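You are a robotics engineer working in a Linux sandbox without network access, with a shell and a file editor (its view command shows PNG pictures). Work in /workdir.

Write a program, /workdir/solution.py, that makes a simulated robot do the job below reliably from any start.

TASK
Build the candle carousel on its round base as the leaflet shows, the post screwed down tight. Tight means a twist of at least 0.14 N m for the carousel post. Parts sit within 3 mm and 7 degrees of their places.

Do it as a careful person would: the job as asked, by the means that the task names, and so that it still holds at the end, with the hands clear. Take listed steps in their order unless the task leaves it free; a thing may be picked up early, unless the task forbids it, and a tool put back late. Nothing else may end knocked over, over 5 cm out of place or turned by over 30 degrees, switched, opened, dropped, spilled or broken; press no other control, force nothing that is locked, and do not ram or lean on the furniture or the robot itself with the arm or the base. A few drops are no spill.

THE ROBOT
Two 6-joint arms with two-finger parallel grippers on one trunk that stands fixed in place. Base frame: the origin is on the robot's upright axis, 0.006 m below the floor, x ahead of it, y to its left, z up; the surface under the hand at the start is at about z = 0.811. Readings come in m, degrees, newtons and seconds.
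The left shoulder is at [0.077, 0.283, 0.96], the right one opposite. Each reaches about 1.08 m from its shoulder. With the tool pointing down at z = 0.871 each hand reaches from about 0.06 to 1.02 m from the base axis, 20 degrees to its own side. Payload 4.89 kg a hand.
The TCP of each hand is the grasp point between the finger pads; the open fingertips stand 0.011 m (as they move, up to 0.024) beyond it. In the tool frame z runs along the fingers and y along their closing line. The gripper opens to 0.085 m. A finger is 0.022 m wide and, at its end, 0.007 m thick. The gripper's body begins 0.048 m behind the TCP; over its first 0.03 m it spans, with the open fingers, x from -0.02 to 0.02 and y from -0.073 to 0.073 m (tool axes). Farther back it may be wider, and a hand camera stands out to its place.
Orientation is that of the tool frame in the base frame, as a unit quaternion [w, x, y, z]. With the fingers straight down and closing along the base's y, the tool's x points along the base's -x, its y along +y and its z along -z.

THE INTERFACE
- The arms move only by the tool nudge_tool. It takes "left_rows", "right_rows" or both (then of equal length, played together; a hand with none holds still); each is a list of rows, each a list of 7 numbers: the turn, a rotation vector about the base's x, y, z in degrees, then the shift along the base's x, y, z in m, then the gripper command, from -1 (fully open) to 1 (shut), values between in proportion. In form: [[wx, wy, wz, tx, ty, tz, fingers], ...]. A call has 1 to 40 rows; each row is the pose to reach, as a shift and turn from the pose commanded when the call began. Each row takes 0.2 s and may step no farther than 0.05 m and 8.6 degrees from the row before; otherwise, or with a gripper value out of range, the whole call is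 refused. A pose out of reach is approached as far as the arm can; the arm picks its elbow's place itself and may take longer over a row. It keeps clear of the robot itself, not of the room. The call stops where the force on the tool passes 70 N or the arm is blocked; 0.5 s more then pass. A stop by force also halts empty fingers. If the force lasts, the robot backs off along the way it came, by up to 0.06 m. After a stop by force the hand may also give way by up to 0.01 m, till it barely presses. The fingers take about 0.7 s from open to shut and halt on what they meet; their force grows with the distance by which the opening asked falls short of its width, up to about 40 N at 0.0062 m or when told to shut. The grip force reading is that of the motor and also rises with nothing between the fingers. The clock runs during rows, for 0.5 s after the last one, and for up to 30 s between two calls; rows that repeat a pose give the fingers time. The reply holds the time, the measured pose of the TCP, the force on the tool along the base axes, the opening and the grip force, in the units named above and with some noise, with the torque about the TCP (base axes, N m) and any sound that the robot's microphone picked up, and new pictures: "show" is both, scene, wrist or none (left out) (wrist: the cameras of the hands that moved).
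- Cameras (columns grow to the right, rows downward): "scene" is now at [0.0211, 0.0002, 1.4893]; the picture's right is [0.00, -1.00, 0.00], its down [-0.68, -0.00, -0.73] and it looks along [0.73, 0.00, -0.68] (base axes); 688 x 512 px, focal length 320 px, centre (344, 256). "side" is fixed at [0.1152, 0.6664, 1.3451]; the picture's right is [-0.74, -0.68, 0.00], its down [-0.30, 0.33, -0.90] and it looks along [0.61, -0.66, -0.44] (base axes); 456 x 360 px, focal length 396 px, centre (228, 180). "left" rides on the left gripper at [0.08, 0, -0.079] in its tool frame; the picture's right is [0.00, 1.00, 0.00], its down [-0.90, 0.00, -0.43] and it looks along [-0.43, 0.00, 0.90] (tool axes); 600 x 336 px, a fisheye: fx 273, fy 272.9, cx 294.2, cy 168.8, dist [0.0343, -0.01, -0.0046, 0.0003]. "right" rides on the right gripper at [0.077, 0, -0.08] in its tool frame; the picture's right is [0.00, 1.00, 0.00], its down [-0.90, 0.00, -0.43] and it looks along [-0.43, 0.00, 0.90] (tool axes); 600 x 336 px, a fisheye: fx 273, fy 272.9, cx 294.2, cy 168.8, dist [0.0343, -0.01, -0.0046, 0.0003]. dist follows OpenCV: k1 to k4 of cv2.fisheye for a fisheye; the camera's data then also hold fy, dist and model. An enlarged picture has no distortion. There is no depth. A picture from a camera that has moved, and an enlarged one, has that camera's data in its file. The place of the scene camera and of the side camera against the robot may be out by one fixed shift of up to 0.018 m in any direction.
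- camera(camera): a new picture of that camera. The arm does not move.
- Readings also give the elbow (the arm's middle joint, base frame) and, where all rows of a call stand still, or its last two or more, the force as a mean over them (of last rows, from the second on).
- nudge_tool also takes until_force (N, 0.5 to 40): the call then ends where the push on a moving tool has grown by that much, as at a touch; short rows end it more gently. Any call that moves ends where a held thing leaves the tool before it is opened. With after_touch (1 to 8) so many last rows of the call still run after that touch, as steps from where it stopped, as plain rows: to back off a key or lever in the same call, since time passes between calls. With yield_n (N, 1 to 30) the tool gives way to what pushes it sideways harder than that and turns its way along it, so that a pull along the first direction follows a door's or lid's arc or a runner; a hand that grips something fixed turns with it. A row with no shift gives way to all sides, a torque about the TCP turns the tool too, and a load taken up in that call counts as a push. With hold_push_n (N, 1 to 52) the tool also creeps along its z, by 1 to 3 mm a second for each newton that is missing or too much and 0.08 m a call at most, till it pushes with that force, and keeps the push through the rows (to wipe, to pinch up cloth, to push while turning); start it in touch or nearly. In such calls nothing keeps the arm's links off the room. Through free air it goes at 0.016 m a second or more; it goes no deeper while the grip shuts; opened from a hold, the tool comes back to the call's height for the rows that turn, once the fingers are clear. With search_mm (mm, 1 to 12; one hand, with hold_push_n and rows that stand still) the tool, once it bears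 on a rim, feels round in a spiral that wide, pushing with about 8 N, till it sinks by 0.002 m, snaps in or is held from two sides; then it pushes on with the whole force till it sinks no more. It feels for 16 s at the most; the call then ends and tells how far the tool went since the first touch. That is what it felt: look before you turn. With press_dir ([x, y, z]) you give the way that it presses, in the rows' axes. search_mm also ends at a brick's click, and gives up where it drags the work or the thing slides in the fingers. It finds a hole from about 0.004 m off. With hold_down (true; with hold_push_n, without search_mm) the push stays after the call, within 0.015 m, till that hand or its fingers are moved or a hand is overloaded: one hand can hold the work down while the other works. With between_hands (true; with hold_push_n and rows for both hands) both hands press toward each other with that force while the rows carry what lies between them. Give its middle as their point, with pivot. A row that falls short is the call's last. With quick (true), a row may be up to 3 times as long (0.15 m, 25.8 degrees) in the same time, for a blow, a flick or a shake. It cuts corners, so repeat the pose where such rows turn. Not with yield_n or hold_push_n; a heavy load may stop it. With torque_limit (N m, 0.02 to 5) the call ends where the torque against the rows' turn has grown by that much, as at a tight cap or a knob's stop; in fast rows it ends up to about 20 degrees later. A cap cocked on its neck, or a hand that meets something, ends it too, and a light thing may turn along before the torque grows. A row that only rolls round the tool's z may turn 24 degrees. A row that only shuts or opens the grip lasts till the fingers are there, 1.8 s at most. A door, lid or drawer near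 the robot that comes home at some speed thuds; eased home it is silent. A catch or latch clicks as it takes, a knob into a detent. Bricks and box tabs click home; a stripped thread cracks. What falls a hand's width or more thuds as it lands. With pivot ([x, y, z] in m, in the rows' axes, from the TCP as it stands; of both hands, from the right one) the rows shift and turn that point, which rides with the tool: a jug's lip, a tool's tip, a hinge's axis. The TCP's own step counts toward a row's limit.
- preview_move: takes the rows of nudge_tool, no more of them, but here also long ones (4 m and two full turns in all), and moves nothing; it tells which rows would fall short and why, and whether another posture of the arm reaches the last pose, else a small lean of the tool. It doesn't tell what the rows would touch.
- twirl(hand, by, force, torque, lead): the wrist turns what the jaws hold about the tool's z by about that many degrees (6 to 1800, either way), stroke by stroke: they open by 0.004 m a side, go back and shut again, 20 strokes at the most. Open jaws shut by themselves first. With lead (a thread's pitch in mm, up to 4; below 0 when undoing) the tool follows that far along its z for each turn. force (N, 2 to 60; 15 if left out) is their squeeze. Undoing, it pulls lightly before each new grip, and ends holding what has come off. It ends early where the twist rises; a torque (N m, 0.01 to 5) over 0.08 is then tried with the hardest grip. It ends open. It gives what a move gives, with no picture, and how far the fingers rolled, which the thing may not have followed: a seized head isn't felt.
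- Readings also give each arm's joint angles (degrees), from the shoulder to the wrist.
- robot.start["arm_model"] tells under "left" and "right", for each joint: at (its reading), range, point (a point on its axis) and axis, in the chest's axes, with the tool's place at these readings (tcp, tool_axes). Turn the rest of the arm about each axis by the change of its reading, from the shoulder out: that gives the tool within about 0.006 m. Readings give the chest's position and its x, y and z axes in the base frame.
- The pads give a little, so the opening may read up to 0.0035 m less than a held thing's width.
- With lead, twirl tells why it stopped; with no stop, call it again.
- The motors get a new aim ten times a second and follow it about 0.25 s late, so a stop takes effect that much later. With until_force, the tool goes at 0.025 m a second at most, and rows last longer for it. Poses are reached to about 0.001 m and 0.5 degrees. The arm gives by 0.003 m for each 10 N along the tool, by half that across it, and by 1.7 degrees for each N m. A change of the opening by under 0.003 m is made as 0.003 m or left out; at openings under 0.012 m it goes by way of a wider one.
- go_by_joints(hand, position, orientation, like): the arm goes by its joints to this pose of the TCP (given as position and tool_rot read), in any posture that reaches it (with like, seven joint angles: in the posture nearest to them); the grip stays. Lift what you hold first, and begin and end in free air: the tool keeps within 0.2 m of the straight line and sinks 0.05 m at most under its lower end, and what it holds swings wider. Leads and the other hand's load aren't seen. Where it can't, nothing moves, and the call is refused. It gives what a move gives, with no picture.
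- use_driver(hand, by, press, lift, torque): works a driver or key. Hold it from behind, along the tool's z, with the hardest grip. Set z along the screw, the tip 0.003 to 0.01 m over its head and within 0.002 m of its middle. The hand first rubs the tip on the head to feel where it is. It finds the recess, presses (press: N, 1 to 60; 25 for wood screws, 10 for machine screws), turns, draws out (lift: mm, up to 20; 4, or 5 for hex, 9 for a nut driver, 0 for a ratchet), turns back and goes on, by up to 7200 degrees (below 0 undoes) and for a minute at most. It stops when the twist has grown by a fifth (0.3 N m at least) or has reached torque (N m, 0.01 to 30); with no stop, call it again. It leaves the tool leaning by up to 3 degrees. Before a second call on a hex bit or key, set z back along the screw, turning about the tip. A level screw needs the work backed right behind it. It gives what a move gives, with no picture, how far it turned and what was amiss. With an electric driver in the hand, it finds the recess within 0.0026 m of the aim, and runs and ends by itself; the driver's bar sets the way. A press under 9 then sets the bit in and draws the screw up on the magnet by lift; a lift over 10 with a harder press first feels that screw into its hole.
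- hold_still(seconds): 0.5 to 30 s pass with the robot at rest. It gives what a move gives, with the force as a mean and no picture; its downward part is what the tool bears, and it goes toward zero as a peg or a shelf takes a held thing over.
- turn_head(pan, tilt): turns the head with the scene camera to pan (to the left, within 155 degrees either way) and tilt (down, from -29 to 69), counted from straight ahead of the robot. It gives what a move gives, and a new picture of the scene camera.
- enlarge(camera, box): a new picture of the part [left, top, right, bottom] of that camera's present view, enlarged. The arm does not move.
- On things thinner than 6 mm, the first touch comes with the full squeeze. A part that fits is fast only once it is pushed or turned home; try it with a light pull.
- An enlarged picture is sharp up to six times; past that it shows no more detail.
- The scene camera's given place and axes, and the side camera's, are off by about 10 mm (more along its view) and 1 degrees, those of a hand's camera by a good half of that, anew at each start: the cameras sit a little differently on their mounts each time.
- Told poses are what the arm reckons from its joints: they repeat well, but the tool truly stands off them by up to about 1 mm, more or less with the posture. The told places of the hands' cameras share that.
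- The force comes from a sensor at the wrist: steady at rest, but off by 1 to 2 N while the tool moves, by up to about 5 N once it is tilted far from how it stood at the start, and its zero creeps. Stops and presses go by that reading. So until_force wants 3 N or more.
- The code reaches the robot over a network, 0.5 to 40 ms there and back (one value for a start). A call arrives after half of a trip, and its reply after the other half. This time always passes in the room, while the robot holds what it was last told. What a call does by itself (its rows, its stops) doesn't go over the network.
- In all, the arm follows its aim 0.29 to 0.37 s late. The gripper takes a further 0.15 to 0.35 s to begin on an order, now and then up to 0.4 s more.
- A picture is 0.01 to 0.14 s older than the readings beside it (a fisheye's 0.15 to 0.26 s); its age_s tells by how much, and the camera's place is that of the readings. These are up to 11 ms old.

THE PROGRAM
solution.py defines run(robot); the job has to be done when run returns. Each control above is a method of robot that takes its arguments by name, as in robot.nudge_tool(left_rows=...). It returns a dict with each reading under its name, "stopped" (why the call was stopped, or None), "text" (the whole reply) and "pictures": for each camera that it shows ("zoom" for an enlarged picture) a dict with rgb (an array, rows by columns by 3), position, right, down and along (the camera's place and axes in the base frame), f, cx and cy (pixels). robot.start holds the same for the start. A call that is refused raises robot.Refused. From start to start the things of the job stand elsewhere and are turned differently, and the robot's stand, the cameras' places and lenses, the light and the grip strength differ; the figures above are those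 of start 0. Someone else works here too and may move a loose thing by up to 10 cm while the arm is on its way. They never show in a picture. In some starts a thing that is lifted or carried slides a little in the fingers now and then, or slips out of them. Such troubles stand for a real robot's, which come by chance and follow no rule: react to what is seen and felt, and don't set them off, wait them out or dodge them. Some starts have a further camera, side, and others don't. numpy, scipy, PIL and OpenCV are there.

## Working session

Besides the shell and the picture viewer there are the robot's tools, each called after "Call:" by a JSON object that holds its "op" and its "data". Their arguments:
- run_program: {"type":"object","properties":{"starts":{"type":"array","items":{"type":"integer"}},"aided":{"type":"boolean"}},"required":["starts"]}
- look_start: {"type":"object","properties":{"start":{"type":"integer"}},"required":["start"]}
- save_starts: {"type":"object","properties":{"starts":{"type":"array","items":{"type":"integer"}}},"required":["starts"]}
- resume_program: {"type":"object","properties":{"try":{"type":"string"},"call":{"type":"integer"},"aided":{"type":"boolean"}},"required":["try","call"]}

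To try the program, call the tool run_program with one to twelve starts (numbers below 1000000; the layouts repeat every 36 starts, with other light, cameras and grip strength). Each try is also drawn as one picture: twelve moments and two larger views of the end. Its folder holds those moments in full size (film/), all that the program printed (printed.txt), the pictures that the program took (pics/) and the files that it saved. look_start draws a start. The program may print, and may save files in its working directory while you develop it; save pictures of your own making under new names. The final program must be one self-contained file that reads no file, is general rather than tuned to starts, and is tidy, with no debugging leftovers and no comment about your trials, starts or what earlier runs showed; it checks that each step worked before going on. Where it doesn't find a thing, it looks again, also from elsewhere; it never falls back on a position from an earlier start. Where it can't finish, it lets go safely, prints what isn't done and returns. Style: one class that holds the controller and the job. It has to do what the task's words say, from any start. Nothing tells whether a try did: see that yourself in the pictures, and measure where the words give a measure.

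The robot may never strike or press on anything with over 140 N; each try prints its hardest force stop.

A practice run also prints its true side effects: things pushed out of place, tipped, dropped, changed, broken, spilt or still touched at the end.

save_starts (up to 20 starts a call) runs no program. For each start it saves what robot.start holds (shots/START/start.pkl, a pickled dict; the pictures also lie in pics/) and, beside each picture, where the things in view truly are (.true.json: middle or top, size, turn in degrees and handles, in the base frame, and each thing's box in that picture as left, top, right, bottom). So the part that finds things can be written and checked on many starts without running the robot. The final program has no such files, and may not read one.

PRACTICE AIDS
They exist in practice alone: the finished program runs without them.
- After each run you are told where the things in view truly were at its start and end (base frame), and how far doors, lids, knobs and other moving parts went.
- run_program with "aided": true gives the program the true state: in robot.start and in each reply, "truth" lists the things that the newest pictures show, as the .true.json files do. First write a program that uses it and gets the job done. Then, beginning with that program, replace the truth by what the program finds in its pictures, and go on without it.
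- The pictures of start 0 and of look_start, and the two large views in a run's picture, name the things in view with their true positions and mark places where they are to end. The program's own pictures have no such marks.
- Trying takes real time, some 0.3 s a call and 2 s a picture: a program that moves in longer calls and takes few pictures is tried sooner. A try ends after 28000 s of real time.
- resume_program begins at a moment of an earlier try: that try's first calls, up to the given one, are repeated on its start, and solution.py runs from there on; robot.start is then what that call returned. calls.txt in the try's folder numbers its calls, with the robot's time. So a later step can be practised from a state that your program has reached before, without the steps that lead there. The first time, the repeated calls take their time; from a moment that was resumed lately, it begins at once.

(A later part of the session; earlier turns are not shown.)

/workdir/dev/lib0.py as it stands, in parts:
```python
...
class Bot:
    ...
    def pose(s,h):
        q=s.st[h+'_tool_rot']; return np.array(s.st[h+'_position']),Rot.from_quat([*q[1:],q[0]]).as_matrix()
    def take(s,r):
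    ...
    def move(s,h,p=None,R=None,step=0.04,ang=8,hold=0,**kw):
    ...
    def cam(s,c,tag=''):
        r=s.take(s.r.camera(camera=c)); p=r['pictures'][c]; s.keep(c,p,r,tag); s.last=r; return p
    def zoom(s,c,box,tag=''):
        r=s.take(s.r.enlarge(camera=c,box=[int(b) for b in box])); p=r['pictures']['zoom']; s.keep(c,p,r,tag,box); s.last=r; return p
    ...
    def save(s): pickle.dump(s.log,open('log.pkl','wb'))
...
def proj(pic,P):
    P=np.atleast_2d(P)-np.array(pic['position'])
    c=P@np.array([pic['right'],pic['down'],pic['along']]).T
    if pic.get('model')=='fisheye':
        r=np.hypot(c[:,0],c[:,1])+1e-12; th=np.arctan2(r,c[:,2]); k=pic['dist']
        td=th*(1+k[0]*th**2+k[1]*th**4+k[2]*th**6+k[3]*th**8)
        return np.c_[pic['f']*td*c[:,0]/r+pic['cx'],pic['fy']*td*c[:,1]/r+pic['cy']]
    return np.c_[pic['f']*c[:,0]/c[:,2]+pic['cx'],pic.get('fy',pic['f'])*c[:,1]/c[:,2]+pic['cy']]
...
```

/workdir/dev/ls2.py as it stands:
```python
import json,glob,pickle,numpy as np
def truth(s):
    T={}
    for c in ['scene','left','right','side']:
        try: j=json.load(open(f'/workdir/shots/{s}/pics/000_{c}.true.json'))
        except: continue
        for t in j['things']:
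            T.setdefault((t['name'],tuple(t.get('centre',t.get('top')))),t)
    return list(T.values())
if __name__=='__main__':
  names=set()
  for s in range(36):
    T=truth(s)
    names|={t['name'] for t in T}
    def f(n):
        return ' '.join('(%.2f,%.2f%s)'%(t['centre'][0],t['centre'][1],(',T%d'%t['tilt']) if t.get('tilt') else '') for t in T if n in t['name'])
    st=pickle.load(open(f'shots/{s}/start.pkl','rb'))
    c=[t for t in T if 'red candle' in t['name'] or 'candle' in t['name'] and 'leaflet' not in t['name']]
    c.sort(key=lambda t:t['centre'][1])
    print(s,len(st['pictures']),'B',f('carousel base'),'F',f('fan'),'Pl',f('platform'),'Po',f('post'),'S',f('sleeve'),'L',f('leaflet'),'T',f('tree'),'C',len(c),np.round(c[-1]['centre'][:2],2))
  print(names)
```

View /workdir/dev/b.png

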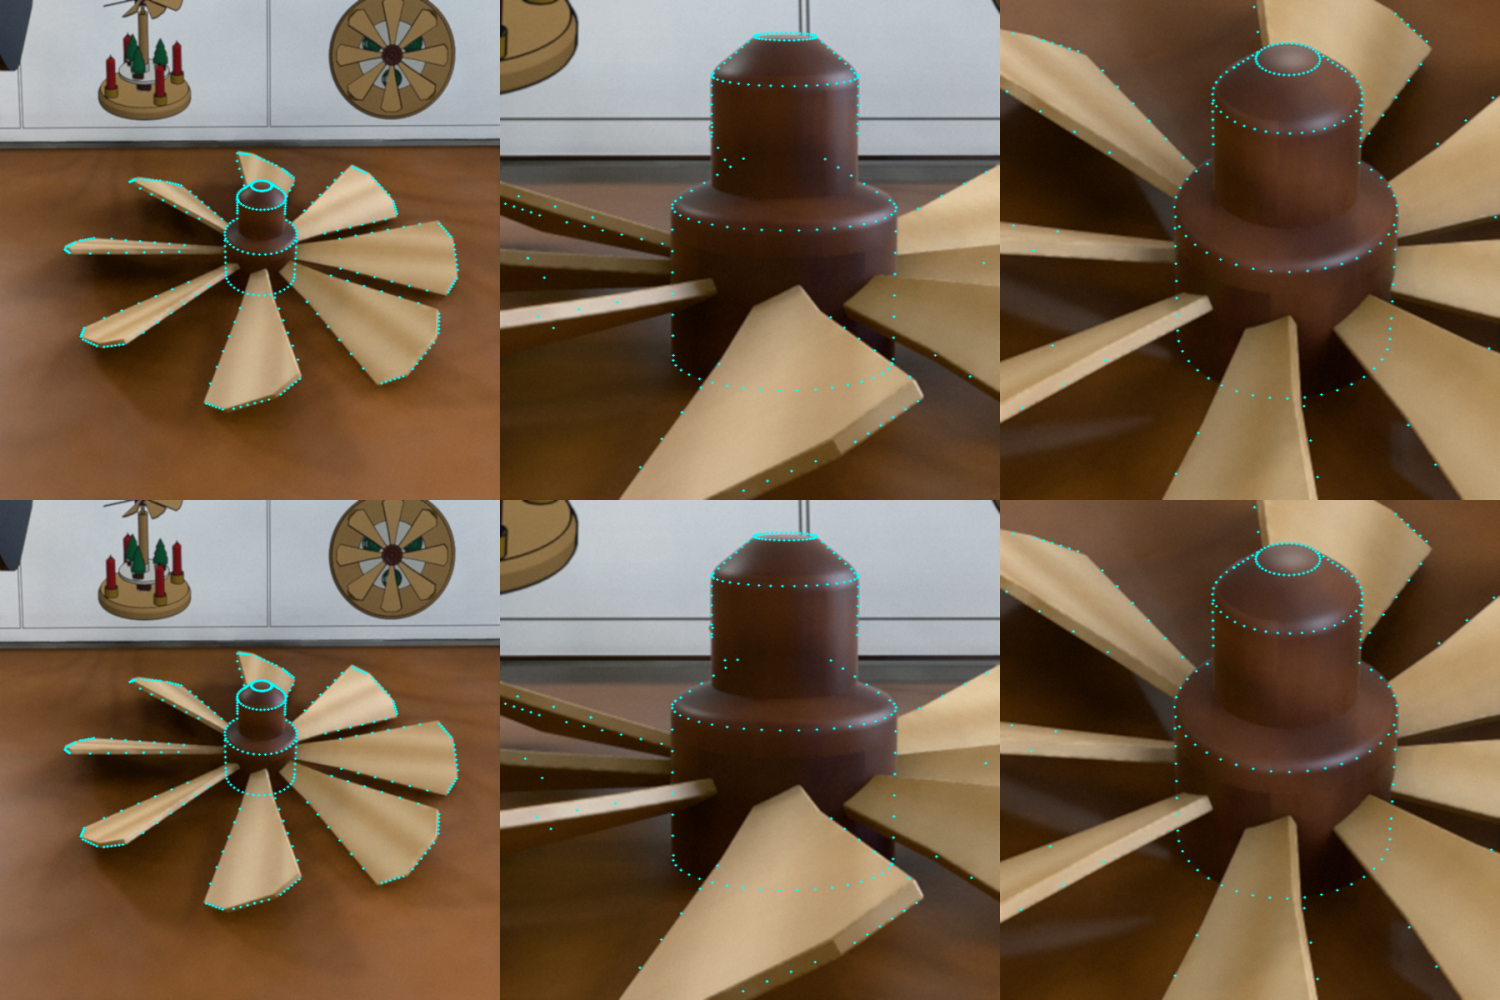

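```bash
cd /workdir; df -h . | tail -1; cat > dev/e4.py <<'E'
def run(robot):
    b=Bot(robot)
    for h,s in(('left',1),('right',-1)):
        b.move(h,b.pose(h)[0]*[1,1,0]+[-0.03,0,1.18]); b.move(h,[0.40,0.45*s,1.2])
    sc=b.cam('scene','wide')
    P=np.array([[x,y,z] for x,z in((0.43,0.81),(1.02,0.81),(1.02,1.09)) for y in(-0.58,0.68)])
    u=proj(sc,P); lo=np.clip(u.min(0),0,[688,512]); hi=np.clip(u.max(0),0,[688,512]); m=(lo[0]+hi[0])/2
    b.zoom('scene',[lo[0],lo[1],m+2,hi[1]],'a'); b.zoom('scene',[m-2,lo[1],hi[0],hi[1]],'b')
    b.save()
E
cat dev/lib0.py dev/e4.py > solution.py
```

```text
/dev/vda        252G  1.7G   80G   3% /
```

Call:
{"op": "run_program", "data": {"starts": [3,13,14,19,33,2,16,6], "aided": true}}

```text
start 3: the program ran to its end; ended at 7 s after 7 calls; force stops 0; side effects: none; picture: runs/007_start3/film.png
truly, at the start (base frame, m): carousel base middle [0.523, 0.036, 0.833], turned -68.0 degrees; carousel platform middle [0.527, -0.485, 0.822], turned 0.0 degrees; toy fir tree middle [0.746, 0.004, 0.841], turned 129.0 degrees; toy fir tree middle [0.599, 0.183, 0.824], turned -149.0 degrees; toy fir tree middle [0.738, 0.252, 0.841], turned 162.0 degrees; carousel sleeve middle [0.803, 0.0, 0.866], turned -97.0 degrees; carousel fan wheel middle [0.532, -0.233, 0.831], turned 158.0 degrees; short red candle middle [0.827, 0.199, 0.855], turned -97.0 degrees; short red candle middle [0.821, 0.149, 0.855], turned -97.0 degrees; short red candle middle [0.815, 0.1, 0.855], turned -97.0 degrees; short red candle middle [0.809, 0.05, 0.855], turned -97.0 degrees; carousel post middle [0.789, 0.289, 0.903], turned -78.0 degrees; candle carousel leaflet middle [0.755, -0.274, 0.944], turned -93.0 degrees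; slow waltzes record middle [0.592, 0.325, 0.812], turned -12.0 degrees; tonearm middle [0.709, 0.495, 0.922], turned to 0.0 degrees (shut 0.0, open 39.0); tonearm needle middle [0.565, 0.502, 0.916], slid to 0.0001 (shut 0.0, open 0.012)
truly, at the end (base frame, m): carousel base middle [0.523, 0.036, 0.833], turned -68.0 degrees; carousel platform middle [0.527, -0.485, 0.822], turned 0.0 degrees; toy fir tree middle [0.746, 0.004, 0.841], turned 129.0 degrees; toy fir tree middle [0.599, 0.183, 0.824], turned -149.0 degrees; toy fir tree middle [0.738, 0.252, 0.841], turned 162.0 degrees; carousel sleeve middle [0.803, 0.0, 0.866], turned -97.0 degrees; carousel fan wheel middle [0.532, -0.233, 0.831], turned 158.0 degrees; short red candle middle [0.827, 0.199, 0.855], turned -97.0 degrees; short red candle middle [0.821, 0.149, 0.855], turned -97.0 degrees; short red candle middle [0.815, 0.1, 0.855], turned -97.0 degrees; short red candle middle [0.809, 0.05, 0.855], turned -97.0 degrees; carousel post middle [0.789, 0.289, 0.903], turned -78.0 degrees; tonearm needle middle [0.565, 0.502, 0.916], slid to 0.0001 (shut 0.0, open 0.012); record player volume knob middle [0.495, 0.523, 0.847], turned to 0.0 degrees (shut 0.0, open 200.0); record player speed switch middle [0.502, 0.603, 0.843], turned to -0.0 degrees (shut 0.0, open 50.0); tonearm middle [0.709, 0.495, 0.922], turned to 0.0 degrees (shut 0.0, open 39.0)
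truly, parts that move: tonearm turns from 0 (shut) to 39 (open) degrees: 0 at the start, 0 to 0 on the way, 0 at the end; tonearm needle slides from 0 (shut) to 12 (open) mm: 0.1 at the start, 0.1 to 0.1 on the way, 0.1 at the end; record player volume knob turns from 0 (shut) to 200 (open) degrees: 0 at the start, 0 to 0 on the way, 0 at the end; record player speed switch turns from 0 (shut) to 50 (open) degrees: -0 at the start, -0 to -0 on the way, -0 at the end

start 13: the program ran to its end; ended at 6 s after 7 calls; force stops 0; side effects: none; picture: runs/007_start13/film.png
truly, at the start (base frame, m): carousel base middle [0.549, 0.157, 0.833], turned -86.0 degrees; carousel platform middle [0.567, -0.21, 0.823], turned -110.0 degrees; toy fir tree middle [0.534, 0.258, 0.832], turned -10.0 degrees; toy fir tree middle [0.605, 0.564, 0.843], turned -123.0 degrees; toy fir tree middle [0.575, 0.359, 0.844], turned -166.0 degrees; carousel sleeve middle [0.791, 0.275, 0.867], turned -75.0 degrees; carousel fan wheel middle [0.577, -0.039, 0.832], turned 101.0 degrees; short red candle middle [0.739, 0.468, 0.856], turned -75.0 degrees; short red candle middle [0.752, 0.419, 0.856], turned -75.0 degrees; short red candle middle [0.765, 0.371, 0.856], turned -75.0 degrees; short red candle middle [0.778, 0.323, 0.856], turned -75.0 degrees; carousel post middle [0.762, 0.551, 0.905], turned -100.0 degrees; harbor songs record middle [0.559, 0.375, 0.813], turned 35.0 degrees; slow waltzes record middle [0.512, 0.597, 0.813], turned 10.0 degrees; tonearm needle middle [0.493, 0.76, 0.917], slid to 0.0001 (shut 0.0, open 0.012); tonearm middle [0.636, 0.775, 0.924], turned to 0.0 degrees (shut 0.0, open 39.0)
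truly, at the end (base frame, m): carousel base middle [0.549, 0.157, 0.833], turned -86.0 degrees; carousel platform middle [0.567, -0.21, 0.823], turned -110.0 degrees; toy fir tree middle [0.534, 0.258, 0.832], turned -10.0 degrees; toy fir tree middle [0.605, 0.564, 0.843], turned -123.0 degrees; toy fir tree middle [0.575, 0.359, 0.844], turned -166.0 degrees; carousel sleeve middle [0.791, 0.275, 0.867], turned -75.0 degrees; carousel fan wheel middle [0.577, -0.039, 0.832], turned 101.0 degrees; short red candle middle [0.739, 0.468, 0.856], turned -75.0 degrees; short red candle middle [0.752, 0.419, 0.856], turned -75.0 degrees; short red candle middle [0.765, 0.371, 0.856], turned -75.0 degrees; short red candle middle [0.778, 0.323, 0.856], turned -75.0 degrees; carousel post middle [0.762, 0.551, 0.905], turned -100.0 degrees; harbor songs record middle [0.559, 0.375, 0.813], turned 35.0 degrees; slow waltzes record middle [0.512, 0.597, 0.813], turned 10.0 degrees; tonearm needle middle [0.493, 0.76, 0.917], slid to 0.0001 (shut 0.0, open 0.012)
truly, parts that move: tonearm needle slides from 0 (shut) to 12 (open) mm: 0.1 at the start, 0.1 to 0.1 on the way, 0.1 at the end; tonearm turns from 0 (shut) to 39 (open) degrees: 0 at the start, 0 to 0 on the way, 0 at the end

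start 14: the program ran to its end; ended at 6 s after 7 calls; force stops 0; side effects: none; picture: runs/007_start14/film.png
truly, at the start (base frame, m): carousel base middle [0.603, 0.006, 0.82], turned -78.0 degrees; carousel platform middle [0.636, -0.336, 0.811], turned 112.0 degrees; toy fir tree middle [0.77, 0.154, 0.811], turned 94.0 degrees; toy fir tree middle [0.634, 0.27, 0.832], turned -37.0 degrees; toy fir tree middle [0.667, 0.237, 0.831], turned 129.0 degrees; carousel sleeve middle [0.83, 0.139, 0.855], turned -85.0 degrees; carousel fan wheel middle [0.619, -0.187, 0.82], turned -85.0 degrees; short red candle middle [0.814, 0.339, 0.844], turned -85.0 degrees; short red candle middle [0.818, 0.289, 0.844], turned -85.0 degrees; short red candle middle [0.822, 0.239, 0.844], turned -85.0 degrees; short red candle middle [0.826, 0.189, 0.844], turned -85.0 degrees; carousel post middle [0.725, 0.418, 0.892], turned -79.0 degrees; slow waltzes record middle [0.59, 0.428, 0.801], turned 7.0 degrees; harbor songs record middle [0.657, 0.238, 0.801], turned 46.0 degrees; tonearm needle middle [0.537, 0.615, 0.904], slid to 0.0001 (shut 0.0, open 0.012); candle carousel leaflet middle [0.833, -0.137, 0.932], turned -83.0 degrees
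truly, at the end (base frame, m): carousel base middle [0.603, 0.006, 0.82], turned -78.0 degrees; carousel platform middle [0.636, -0.336, 0.811], turned 112.0 degrees; toy fir tree middle [0.77, 0.154, 0.811], turned 94.0 degrees; toy fir tree middle [0.634, 0.27, 0.832], turned -37.0 degrees; toy fir tree middle [0.667, 0.237, 0.831], turned 129.0 degrees; carousel sleeve middle [0.83, 0.139, 0.855], turned -85.0 degrees; carousel fan wheel middle [0.619, -0.187, 0.82], turned -85.0 degrees; short red candle middle [0.814, 0.339, 0.844], turned -85.0 degrees; short red candle middle [0.818, 0.289, 0.844], turned -85.0 degrees; short red candle middle [0.822, 0.239, 0.844], turned -85.0 degrees; short red candle middle [0.826, 0.189, 0.844], turned -85.0 degrees; carousel post middle [0.725, 0.418, 0.892], turned -79.0 degrees; tonearm needle middle [0.537, 0.615, 0.904], slid to 0.0001 (shut 0.0, open 0.012); record player volume knob middle [0.464, 0.624, 0.836], turned to 0.0 degrees (shut 0.0, open 200.0); tonearm middle [0.68, 0.631, 0.911], turned to 0.0 degrees (shut 0.0, open 39.0); slow waltzes record middle [0.59, 0.428, 0.801], turned 7.0 degrees
truly, parts that move: tonearm needle slides from 0 (shut) to 12 (open) mm: 0.1 at the start, 0.1 to 0.1 on the way, 0.1 at the end; record player volume knob turns from 0 (shut) to 200 (open) degrees: 0 at the start, 0 to 0 on the way, 0 at the end; tonearm turns from 0 (shut) to 39 (open) degrees: 0 at the start, 0 to 0 on the way, 0 at the end

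start 19: the program ran to its end; ended at 6 s after 7 calls; force stops 0; side effects: none; picture: runs/007_start19/film.png
truly, at the start (base frame, m): carousel base middle [0.577, 0.143, 0.834], turned -117.0 degrees; carousel platform middle [0.56, -0.301, 0.823], turned 29.0 degrees; toy fir tree middle [0.729, 0.223, 0.843], turned 116.0 degrees; toy fir tree middle [0.792, 0.336, 0.842], turned 100.0 degrees; toy fir tree middle [0.658, 0.335, 0.824], turned 22.0 degrees; carousel sleeve middle [0.872, 0.129, 0.867], turned -92.0 degrees; carousel fan wheel middle [0.58, -0.118, 0.832], turned -91.0 degrees; short red candle middle [0.88, 0.329, 0.856], turned -92.0 degrees; short red candle middle [0.878, 0.279, 0.856], turned -92.0 degrees; short red candle middle [0.876, 0.229, 0.856], turned -92.0 degrees; short red candle middle [0.874, 0.179, 0.856], turned -92.0 degrees; carousel post middle [0.813, 0.424, 0.905], turned -63.0 degrees; tonearm needle middle [0.624, 0.653, 0.917], slid to 0.0001 (shut 0.0, open 0.012); candle carousel leaflet middle [0.79, -0.186, 0.945], turned -93.0 degrees; slow waltzes record middle [0.61, 0.467, 0.813], turned 4.0 degrees; record player volume knob middle [0.554, 0.674, 0.848], turned to 0.0 degrees (shut 0.0, open 200.0)
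truly, at the end (base frame, m): carousel base middle [0.577, 0.143, 0.834], turned -117.0 degrees; carousel platform middle [0.56, -0.301, 0.823], turned 29.0 degrees; toy fir tree middle [0.729, 0.223, 0.843], turned 116.0 degrees; toy fir tree middle [0.792, 0.336, 0.842], turned 100.0 degrees; toy fir tree middle [0.658, 0.335, 0.824], turned 22.0 degrees; carousel sleeve middle [0.872, 0.129, 0.867], turned -92.0 degrees; carousel fan wheel middle [0.58, -0.118, 0.832], turned -91.0 degrees; short red candle middle [0.88, 0.329, 0.856], turned -92.0 degrees; short red candle middle [0.878, 0.279, 0.856], turned -92.0 degrees; short red candle middle [0.876, 0.229, 0.856], turned -92.0 degrees; short red candle middle [0.874, 0.179, 0.856], turned -92.0 degrees; carousel post middle [0.813, 0.424, 0.905], turned -63.0 degrees; tonearm needle middle [0.624, 0.653, 0.917], slid to 0.0001 (shut 0.0, open 0.012); handset middle [0.687, -0.451, 0.878], turned -94.0 degrees; desk phone zero key middle [0.646, -0.548, 0.85], slid to -0.0 (shut 0.0, open 0.002); slow waltzes record middle [0.61, 0.467, 0.813], turned 4.0 degrees
truly, parts that move: tonearm needle slides from 0 (shut) to 12 (open) mm: 0.1 at the start, 0.1 to 0.1 on the way, 0.1 at the end; record player volume knob turns from 0 (shut) to 200 (open) degrees: 0 at the start, 0 to 0 on the way, 0 at the end; desk phone zero key slides from 0 (shut) to 2 (open) mm: -0 at the start, -0 to -0 on the way, -0 at the end

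start 33: the program ran to its end; ended at 8 s after 7 calls; force stops 0; side effects: none; picture: runs/007_start33/film.png
truly, at the start (base frame, m): carousel base middle [0.509, 0.144, 0.834], turned 180.0 degrees; carousel platform middle [0.579, -0.247, 0.824], turned 28.0 degrees; toy fir tree middle [0.608, 0.357, 0.845], turned -133.0 degrees; toy fir tree middle [0.648, 0.465, 0.843], turned -35.0 degrees; toy fir tree middle [0.49, 0.344, 0.827], turned -121.0 degrees; carousel sleeve middle [0.772, 0.238, 0.868], turned -78.0 degrees; carousel fan wheel middle [0.566, -0.043, 0.833], turned -169.0 degrees; short red candle middle [0.729, 0.434, 0.857], turned -78.0 degrees; short red candle middle [0.74, 0.385, 0.857], turned -78.0 degrees; short red candle middle [0.751, 0.336, 0.857], turned -78.0 degrees; short red candle middle [0.761, 0.287, 0.857], turned -78.0 degrees; carousel post middle [0.709, 0.52, 0.906], turned -104.0 degrees; slow waltzes record middle [0.486, 0.521, 0.814], turned 12.0 degrees; harbor songs record middle [0.529, 0.326, 0.814], turned 42.0 degrees; candle carousel leaflet middle [0.78, -0.021, 0.946], turned -80.0 degrees; tonearm needle middle [0.415, 0.703, 0.918], slid to 0.0001 (shut 0.0, open 0.012)
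truly, at the end (base frame, m): carousel base middle [0.509, 0.144, 0.834], turned 180.0 degrees; carousel platform middle [0.579, -0.247, 0.824], turned 28.0 degrees; toy fir tree middle [0.608, 0.357, 0.845], turned -133.0 degrees; toy fir tree middle [0.648, 0.465, 0.843], turned -35.0 degrees; toy fir tree middle [0.49, 0.344, 0.827], turned -121.0 degrees; carousel sleeve middle [0.772, 0.238, 0.868], turned -78.0 degrees; carousel fan wheel middle [0.566, -0.043, 0.833], turned -169.0 degrees; short red candle middle [0.729, 0.434, 0.857], turned -78.0 degrees; short red candle middle [0.74, 0.385, 0.857], turned -78.0 degrees; short red candle middle [0.751, 0.336, 0.857], turned -78.0 degrees; short red candle middle [0.761, 0.287, 0.857], turned -78.0 degrees; carousel post middle [0.709, 0.52, 0.906], turned -104.0 degrees; tonearm needle middle [0.415, 0.703, 0.918], slid to 0.0001 (shut 0.0, open 0.012); slow waltzes record middle [0.486, 0.521, 0.814], turned 12.0 degrees; tonearm middle [0.556, 0.732, 0.925], turned to 0.0 degrees (shut 0.0, open 39.0); harbor songs record middle [0.529, 0.326, 0.814], turned 42.0 degrees
truly, parts that move: tonearm needle slides from 0 (shut) to 12 (open) mm: 0.1 at the start, 0.1 to 0.1 on the way, 0.1 at the end; tonearm turns from 0 (shut) to 39 (open) degrees: 0 at the start, 0 to 0 on the way, 0 at the end

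start 2: the program ran to its end; ended at 7 s after 7 calls; force stops 0; side effects: none; picture: runs/007_start2/film.png
truly, at the start (base frame, m): carousel base middle [0.549, 0.291, 0.827], turned -120.0 degrees; carousel platform middle [0.607, -0.124, 0.816], turned 70.0 degrees; toy fir tree middle [0.751, 0.392, 0.835], turned 63.0 degrees; toy fir tree middle [0.744, 0.473, 0.835], turned -71.0 degrees; toy fir tree middle [0.652, 0.544, 0.837], turned 147.0 degrees; carousel sleeve middle [0.821, 0.273, 0.86], turned -92.0 degrees; carousel fan wheel middle [0.553, 0.057, 0.825], turned 151.0 degrees; short red candle middle [0.828, 0.473, 0.849], turned -92.0 degrees; short red candle middle [0.826, 0.423, 0.849], turned -92.0 degrees; short red candle middle [0.824, 0.373, 0.849], turned -92.0 degrees; short red candle middle [0.823, 0.323, 0.849], turned -92.0 degrees; carousel post middle [0.774, 0.533, 0.897], turned -101.0 degrees; tonearm needle middle [0.534, 0.741, 0.909], slid to 0.0001 (shut 0.0, open 0.012); slow waltzes record middle [0.596, 0.57, 0.806], turned -4.0 degrees; candle carousel leaflet middle [0.811, -0.002, 0.937], turned -87.0 degrees; record player volume knob middle [0.462, 0.754, 0.841], turned to 0.0 degrees (shut 0.0, open 200.0)
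truly, at the end (base frame, m): carousel base middle [0.549, 0.291, 0.827], turned -120.0 degrees; carousel platform middle [0.607, -0.124, 0.816], turned 70.0 degrees; toy fir tree middle [0.751, 0.392, 0.835], turned 63.0 degrees; toy fir tree middle [0.744, 0.473, 0.835], turned -71.0 degrees; toy fir tree middle [0.652, 0.544, 0.837], turned 147.0 degrees; carousel sleeve middle [0.821, 0.273, 0.86], turned -92.0 degrees; carousel fan wheel middle [0.553, 0.057, 0.825], turned 151.0 degrees; short red candle middle [0.828, 0.473, 0.849], turned -92.0 degrees; short red candle middle [0.826, 0.423, 0.849], turned -92.0 degrees; short red candle middle [0.824, 0.373, 0.849], turned -92.0 degrees; short red candle middle [0.823, 0.323, 0.849], turned -92.0 degrees; carousel post middle [0.774, 0.533, 0.897], turned -101.0 degrees; tonearm needle middle [0.534, 0.741, 0.909], slid to 0.0001 (shut 0.0, open 0.012); harbor songs record middle [0.588, 0.351, 0.806], turned 33.0 degrees
truly, parts that move: tonearm needle slides from 0 (shut) to 12 (open) mm: 0.1 at the start, 0.1 to 0.1 on the way, 0.1 at the end; record player volume knob turns from 0 (shut) to 200 (open) degrees: 0 at the start, 0 to 0 on the way, 0 at the end; sideboard top right drawer slides from 0 (shut) to 290 (open) mm: 0 at the start, 0 to 0 on the way, 0 at the end

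start 16: the program ran to its end; ended at 7 s after 7 calls; force stops 0; side effects: none; picture: runs/007_start16/film.png
truly, at the start (base frame, m): carousel base middle [0.736, 0.116, 0.818], turned -79.0 degrees; carousel platform middle [0.776, -0.216, 0.809], turned -103.0 degrees; toy fir tree middle [0.853, 0.283, 0.828], turned -128.0 degrees; toy fir tree middle [0.875, 0.354, 0.828], turned -114.0 degrees; toy fir tree middle [0.678, 0.276, 0.83], turned -89.0 degrees; carousel sleeve middle [0.964, 0.323, 0.853], turned -75.0 degrees; carousel fan wheel middle [0.766, -0.062, 0.818], turned -78.0 degrees; short red candle middle [0.913, 0.516, 0.842], turned -75.0 degrees; short red candle middle [0.925, 0.468, 0.842], turned -75.0 degrees; short red candle middle [0.938, 0.42, 0.842], turned -75.0 degrees; short red candle middle [0.951, 0.371, 0.842], turned -75.0 degrees; carousel post middle [0.83, 0.543, 0.89], turned -83.0 degrees; harbor songs record middle [0.711, 0.338, 0.799], turned 42.0 degrees; slow waltzes record middle [0.669, 0.533, 0.799], turned 12.0 degrees; tonearm needle middle [0.599, 0.715, 0.902], slid to 0.0001 (shut 0.0, open 0.012); record player volume knob middle [0.526, 0.718, 0.834], turned to 0.0 degrees (shut 0.0, open 200.0)
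truly, at the end (base frame, m): carousel base middle [0.736, 0.116, 0.818], turned -79.0 degrees; carousel platform middle [0.776, -0.216, 0.809], turned -103.0 degrees; toy fir tree middle [0.853, 0.283, 0.828], turned -128.0 degrees; toy fir tree middle [0.875, 0.354, 0.828], turned -114.0 degrees; toy fir tree middle [0.678, 0.276, 0.83], turned -89.0 degrees; carousel sleeve middle [0.964, 0.323, 0.853], turned -75.0 degrees; carousel fan wheel middle [0.766, -0.062, 0.818], turned -78.0 degrees; short red candle middle [0.913, 0.516, 0.842], turned -75.0 degrees; short red candle middle [0.925, 0.468, 0.842], turned -75.0 degrees; short red candle middle [0.938, 0.42, 0.842], turned -75.0 degrees; short red candle middle [0.951, 0.371, 0.842], turned -75.0 degrees; carousel post middle [0.83, 0.543, 0.89], turned -83.0 degrees; tonearm needle middle [0.599, 0.715, 0.902], slid to 0.0001 (shut 0.0, open 0.012)
truly, parts that move: tonearm needle slides from 0 (shut) to 12 (open) mm: 0.1 at the start, 0.1 to 0.1 on the way, 0.1 at the end; record player volume knob turns from 0 (shut) to 200 (open) degrees: 0 at the start, 0 to 0 on the way, 0 at the end

start 6: the program ran to its end; ended at 7 s after 7 calls; force stops 0; side effects: none; picture: runs/007_start6/film.png
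truly, at the start (base frame, m): carousel base middle [0.671, 0.11, 0.837], turned -90.0 degrees; carousel platform middle [0.699, -0.333, 0.826], turned -129.0 degrees; toy fir tree middle [0.68, 0.295, 0.846], turned -129.0 degrees; toy fir tree middle [0.856, 0.198, 0.845], turned -113.0 degrees; toy fir tree middle [0.868, 0.113, 0.845], turned 135.0 degrees; carousel sleeve middle [0.929, 0.13, 0.87], turned -87.0 degrees; carousel fan wheel middle [0.688, -0.132, 0.835], turned -33.0 degrees; short red candle middle [0.918, 0.33, 0.859], turned -87.0 degrees; short red candle middle [0.921, 0.28, 0.859], turned -87.0 degrees; short red candle middle [0.924, 0.23, 0.859], turned -87.0 degrees; short red candle middle [0.927, 0.18, 0.859], turned -87.0 degrees; carousel post middle [0.82, 0.399, 0.907], turned -93.0 degrees; slow waltzes record middle [0.668, 0.397, 0.816], turned 6.0 degrees; tonearm needle middle [0.619, 0.585, 0.92], slid to 0.0001 (shut 0.0, open 0.012); tonearm middle [0.762, 0.599, 0.926], turned to 0.0 degrees (shut 0.0, open 39.0); harbor songs record middle [0.689, 0.198, 0.816], turned 36.0 degrees
truly, at the end (base frame, m): carousel base middle [0.671, 0.11, 0.837], turned -90.0 degrees; carousel platform middle [0.699, -0.333, 0.826], turned -129.0 degrees; toy fir tree middle [0.68, 0.295, 0.846], turned -129.0 degrees; toy fir tree middle [0.856, 0.198, 0.845], turned -113.0 degrees; toy fir tree middle [0.868, 0.113, 0.845], turned 135.0 degrees; carousel sleeve middle [0.929, 0.13, 0.87], turned -87.0 degrees; carousel fan wheel middle [0.688, -0.132, 0.835], turned -33.0 degrees; short red candle middle [0.918, 0.33, 0.859], turned -87.0 degrees; short red candle middle [0.921, 0.28, 0.859], turned -87.0 degrees; short red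 candle middle [0.924, 0.23, 0.859], turned -87.0 degrees; short red candle middle [0.927, 0.18, 0.859], turned -87.0 degrees; carousel post middle [0.82, 0.399, 0.907], turned -93.0 degrees; tonearm needle middle [0.619, 0.585, 0.92], slid to 0.0001 (shut 0.0, open 0.012); record player volume knob middle [0.546, 0.595, 0.851], turned to 0.0 degrees (shut 0.0, open 200.0); record player speed switch middle [0.542, 0.675, 0.847], turned to -0.0 degrees (shut 0.0, open 50.0)
truly, parts that move: tonearm needle slides from 0 (shut) to 12 (open) mm: 0.1 at the start, 0.1 to 0.1 on the way, 0.1 at the end; tonearm turns from 0 (shut) to 39 (open) degrees: 0 at the start, 0 to 0 on the way, 0 at the end; record player volume knob turns from 0 (shut) to 200 (open) degrees: 0 at the start, 0 to 0 on the way, 0 at the end; record player speed switch turns from 0 (shut) to 50 (open) degrees: -0 at the start, -0 to -0 on the way, -0 at the end
```

```bash
cd /workdir; cat > dev/v3.py <<'E'
import sys,glob; sys.path.insert(0,'/workdir/dev')
from lib0 import *
ims=[]
for d in sorted(glob.glob('runs/*'))[-8:][:6]:
    L=pickle.load(open(d+'/log.pkl','rb')); print(d,[(np.int32(e['box']).tolist(),e['pic']['rgb'].shape,e['pic']['f']) for e in L[1:]])
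    im=np.zeros((400,688,3),np.uint8); a=L[1]['pic']['rgb'][60:460]; im[:a.shape[0],:a.shape[1]]=a; ims.append(im)
cv2.imwrite('dev/a.png',np.vstack([np.hstack(ims[i:i+3]) for i in range(0,len(ims),3)])[:,:,::-1])
E
python3 dev/v3.py
```

```text
runs/007_start13 [([110, 170, 358, 393], (512, 688, 3), 667.7), ([354, 170, 603, 393], (512, 688, 3), 667.7)]
runs/007_start14 [([106, 133, 324, 316], (512, 688, 3), 740.1), ([320, 133, 538, 316], (512, 688, 3), 740.1)]
runs/007_start16 [([82, 143, 346, 373], (512, 688, 3), 700.7), ([342, 143, 606, 373], (512, 688, 3), 700.7)]
runs/007_start19 [([79, 125, 344, 357], (512, 688, 3), 705.8), ([340, 125, 605, 357], (512, 688, 3), 705.8)]
runs/007_start2 [([184, 130, 404, 377], (512, 688, 3), 544.6), ([400, 130, 620, 377], (512, 688, 3), 544.6)]
runs/007_start3 [([69, 122, 293, 337], (512, 688, 3), 637.1), ([289, 122, 513, 337], (512, 688, 3), 637.1)]
```

View /workdir/dev/a.png

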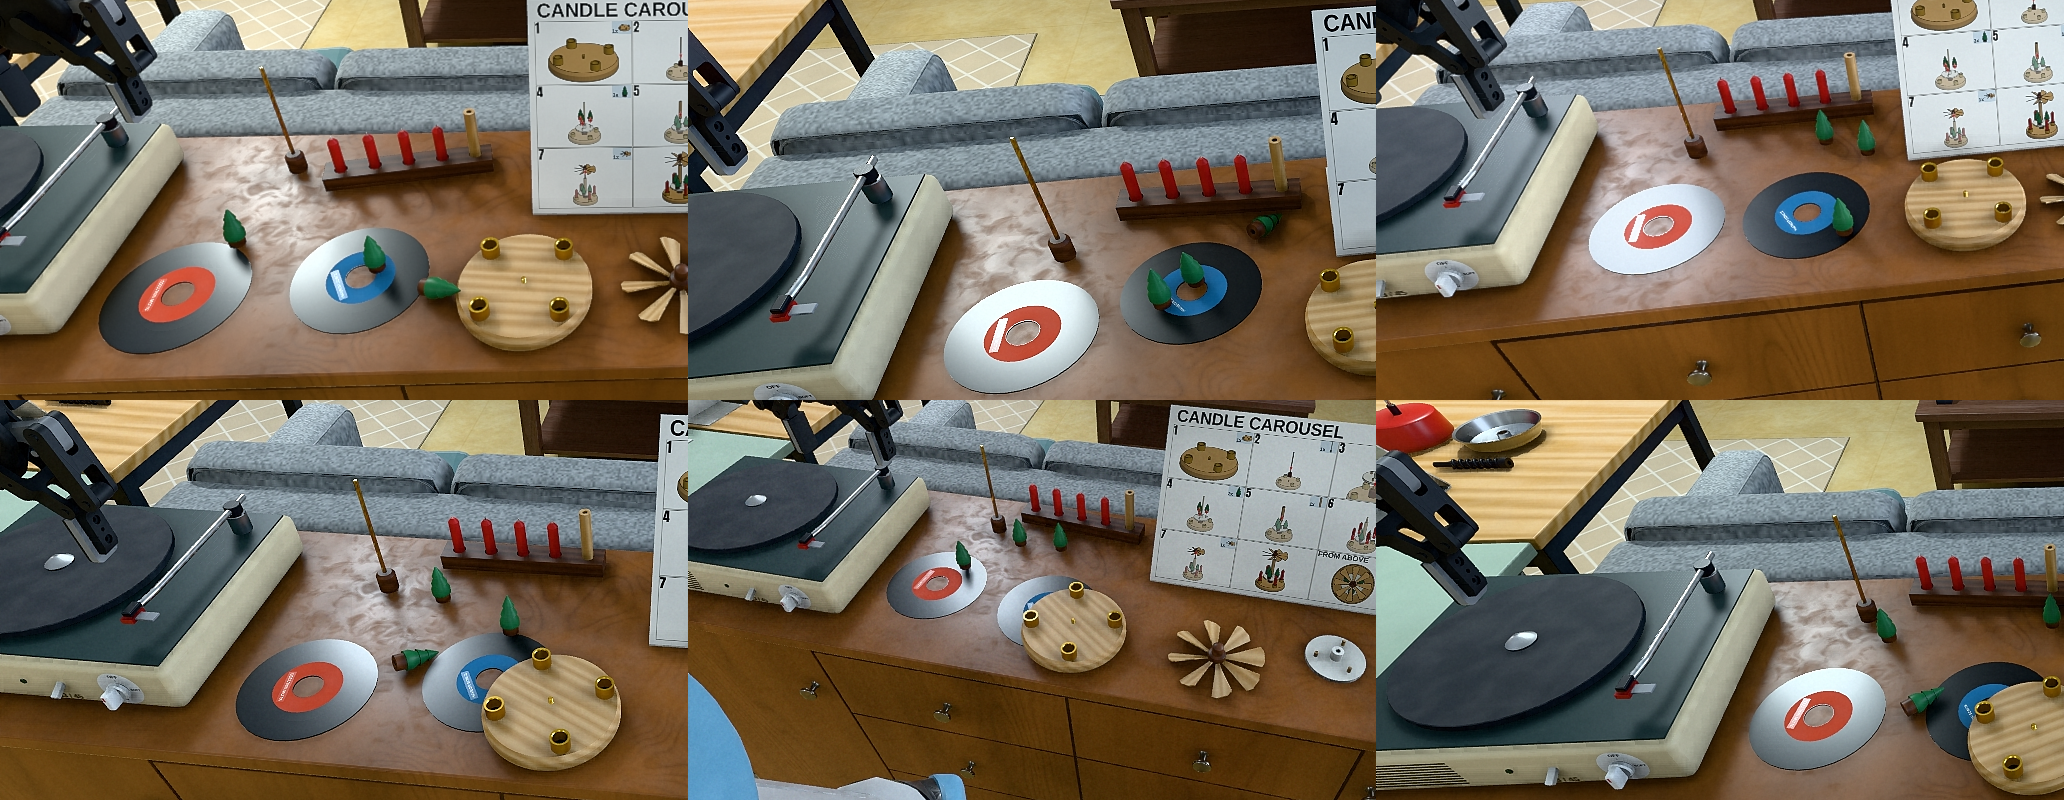

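```bash
cd /workdir; cat > dev/c1.py <<'E'
import sys,glob,json; sys.path.insert(0,'/workdir/dev')
from lib0 import *
from ls2 import truth
np.set_printoptions(precision=2,suppress=True,linewidth=200)
im=cv2.imread('dev/a.png')[:,:,::-1].astype(float)
S=dict(pine=[(520,300),(510,260),(1340,310),(1960,210),(560,720),(1075,635),(640,258),(1240,655)],sleeve=[(472,132),(1278,165),(1852,76),(586,535),(1130,512)],brass=[(277,108),(1035,190),(1675,92),(371,525),(1848,558),(988,478)],walnut=[(297,164),(1060,251),(1696,149),(388,583),(1867,613),(1217,657)],green=[(235,232),(374,256),(1160,292),(1191,269),(1866,138),(440,585),(1820,700)],red=[(337,157),(1132,180),(1724,96),(454,535),(1842,568)],label=[(180,280),(1040,320),(1680,225),(325,680)],white=[(1322,652),(1345,668)],paper=[(545,150),(1340,150),(1920,110),(1260,560)],table=[(300,230),(420,210),(1050,230),(1100,290),(1750,150),(1160,650),(1800,640)])
for k,v in S.items():
    c=np.array([im[y,x] for x,y in v])+10
    print(k,np.c_[np.log(c[:,0]/c[:,1]),np.log(c[:,2]/c[:,1]),np.log(c.max(1))].T.round(2).tolist())
def ray(p,u,v): return np.array(p['along'])+np.array(p['right'])*(u-p['cx'])/p['f']+np.array(p['down'])*(v-p['cy'])/p['f']
def hit(p,u,v,z): d=ray(p,u,v); return np.array(p['position'])+d*(z-p['position'][2])/d[2]
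p=json.load(open('runs/003_start0/pics/002_zoom.json'))
np.set_printoptions(precision=3)
print('leaflet',hit(p,43,467,.813),hit(p,617,461,.813),hit(p,30,37,1.076),hit(p,646,31,1.076))
p=pickle.load(open('runs/007_start19/log.pkl','rb'))[1]['pic']
for z in(.812,.88,.89,.90): print('player',z,hit(p,187,706-340,.812),hit(p,302,556-340,.812),hit(p,166,660-340,z),hit(p,293,517-340,z))
for s in range(36):
    for t in truth(s):
        if t['name'] in('desk phone',): print(s,t)
for s in range(0,36,2):
    T={t['name']:t for t in truth(s)}
    print(s,[(n[:9],round(float(np.linalg.norm(np.subtract(T[n]['centre'],T[m]['centre'])[:2])),3)) for n,m in(('tonearm','carousel post'),('handset','carousel platform'),('candle carousel leaflet','carousel base')) if n in T and m in T],end=' ')
E
python3 dev/c1.py; python3 - <<'E'
import sys,glob,pickle,cv2,numpy as np
ims=[pickle.load(open(d+'/log.pkl','rb'))[2]['pic']['rgb'][40:440,:600] for d in ['runs/007_start16','runs/007_start3','runs/007_start6']]
cv2.imwrite('dev/b.png',np.hstack(ims)[:,:,::-1])
E
```

```text
pine [[0.17, 0.17, 0.16, 0.18, 0.12, 0.14, 0.18, 0.14], [-0.35, -0.34, -0.34, -0.32, -0.25, -0.23, -0.35, -0.28], [5.31, 5.24, 5.19, 5.29, 5.28, 5.22, 5.3, 5.2]]
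sleeve [[0.27, 0.24, 0.25, 0.24, 0.21], [-0.62, -0.69, -0.51, -0.55, -0.47], [4.98, 4.79, 5.04, 4.88, 4.8]]
brass [[0.4, 0.58, 0.28, 0.36, 0.41, 0.43], [-0.69, -1.43, -0.77, -0.58, -0.81, -0.52], [4.58, 4.49, 4.96, 4.23, 4.66, 4.28]]
walnut [[0.58, 0.55, 0.6, 0.57, 0.52, 0.43], [-0.72, -0.84, -0.69, -1.0, -0.77, -0.3], [4.19, 3.95, 4.13, 3.97, 3.85, 4.42]]
green [[-1.07, -1.02, -1.13, -1.45, -0.85, -0.94, 0.86], [-0.41, -0.35, -0.34, -0.4, -0.33, -0.34, -0.3], [4.62, 4.78, 4.65, 4.54, 4.74, 4.7, 5.31]]
red [[1.71, 1.96, 1.79, 1.66, -0.12], [-0.5, -0.18, -0.36, -0.5, 0.06], [5.04, 4.85, 4.93, 4.99, 4.98]]
label [[0.85, 0.79, 0.8, 0.79], [-0.31, -0.25, -0.17, -0.26], [5.39, 5.3, 5.41, 5.26]]
white [[-0.07, -0.08], [0.01, 0.01], [5.15, 5.19]]
paper [[-0.02, -0.07, -0.04, -0.06], [-0.0, 0.04, 0.02, 0.01], [5.35, 5.28, 5.48, 5.19]]
table [[0.12, 0.24, 0.08, 0.11, 0.24, 0.38, 0.06], [-0.08, -0.2, -0.07, -0.09, -0.16, -0.38, -0.05], [5.16, 5.0, 5.27, 5.07, 4.96, 4.74, 5.12]]
leaflet [0.726 0.09  0.813] [ 0.733 -0.332  0.813] [0.873 0.092 1.076] [ 0.883 -0.328  1.076]
player 0.812 [0.568 0.598 0.812] [0.878 0.576 0.812] [0.645 0.667 0.812] [0.983 0.633 0.812]
player 0.88 [0.568 0.598 0.812] [0.878 0.576 0.812] [0.583 0.6   0.88 ] [0.886 0.57  0.88 ]
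player 0.89 [0.568 0.598 0.812] [0.878 0.576 0.812] [0.573 0.591 0.89 ] [0.872 0.561 0.89 ]
player 0.9 [0.568 0.598 0.812] [0.878 0.576 0.812] [0.564 0.581 0.9  ] [0.858 0.552 0.9  ]
23 {'name': 'desk phone', 'centre': [0.561, -0.63, 0.853], 'size': [0.19, 0.2, 0.086], 'yaw': -102.0, 'tilt': 0, 'foot_top_z': [0.809, 0.896], 'box': [496, 230, 583, 303]}
0 [('tonearm', 0.215), ('candle ca', 0.268)] 2 [('candle ca', 0.393)] 4 [('tonearm', 0.221)] 6 [('tonearm', 0.208)] 8 [] 10 [('candle ca', 0.31)] 12 [('tonearm', 0.322)] 14 [('candle ca', 0.271)] 16 [] 18 [('tonearm', 0.236), ('candle ca', 0.312)] 20 [] 22 [('handset', 0.188), ('candle ca', 0.271)] 24 [('tonearm', 0.238), ('candle ca', 0.431)] 26 [('candle ca', 0.444)] 28 [('tonearm', 0.222)] 30 [] 32 [('tonearm', 0.229), ('candle ca', 0.399)] 34 [('candle ca', 0.272)] 
```

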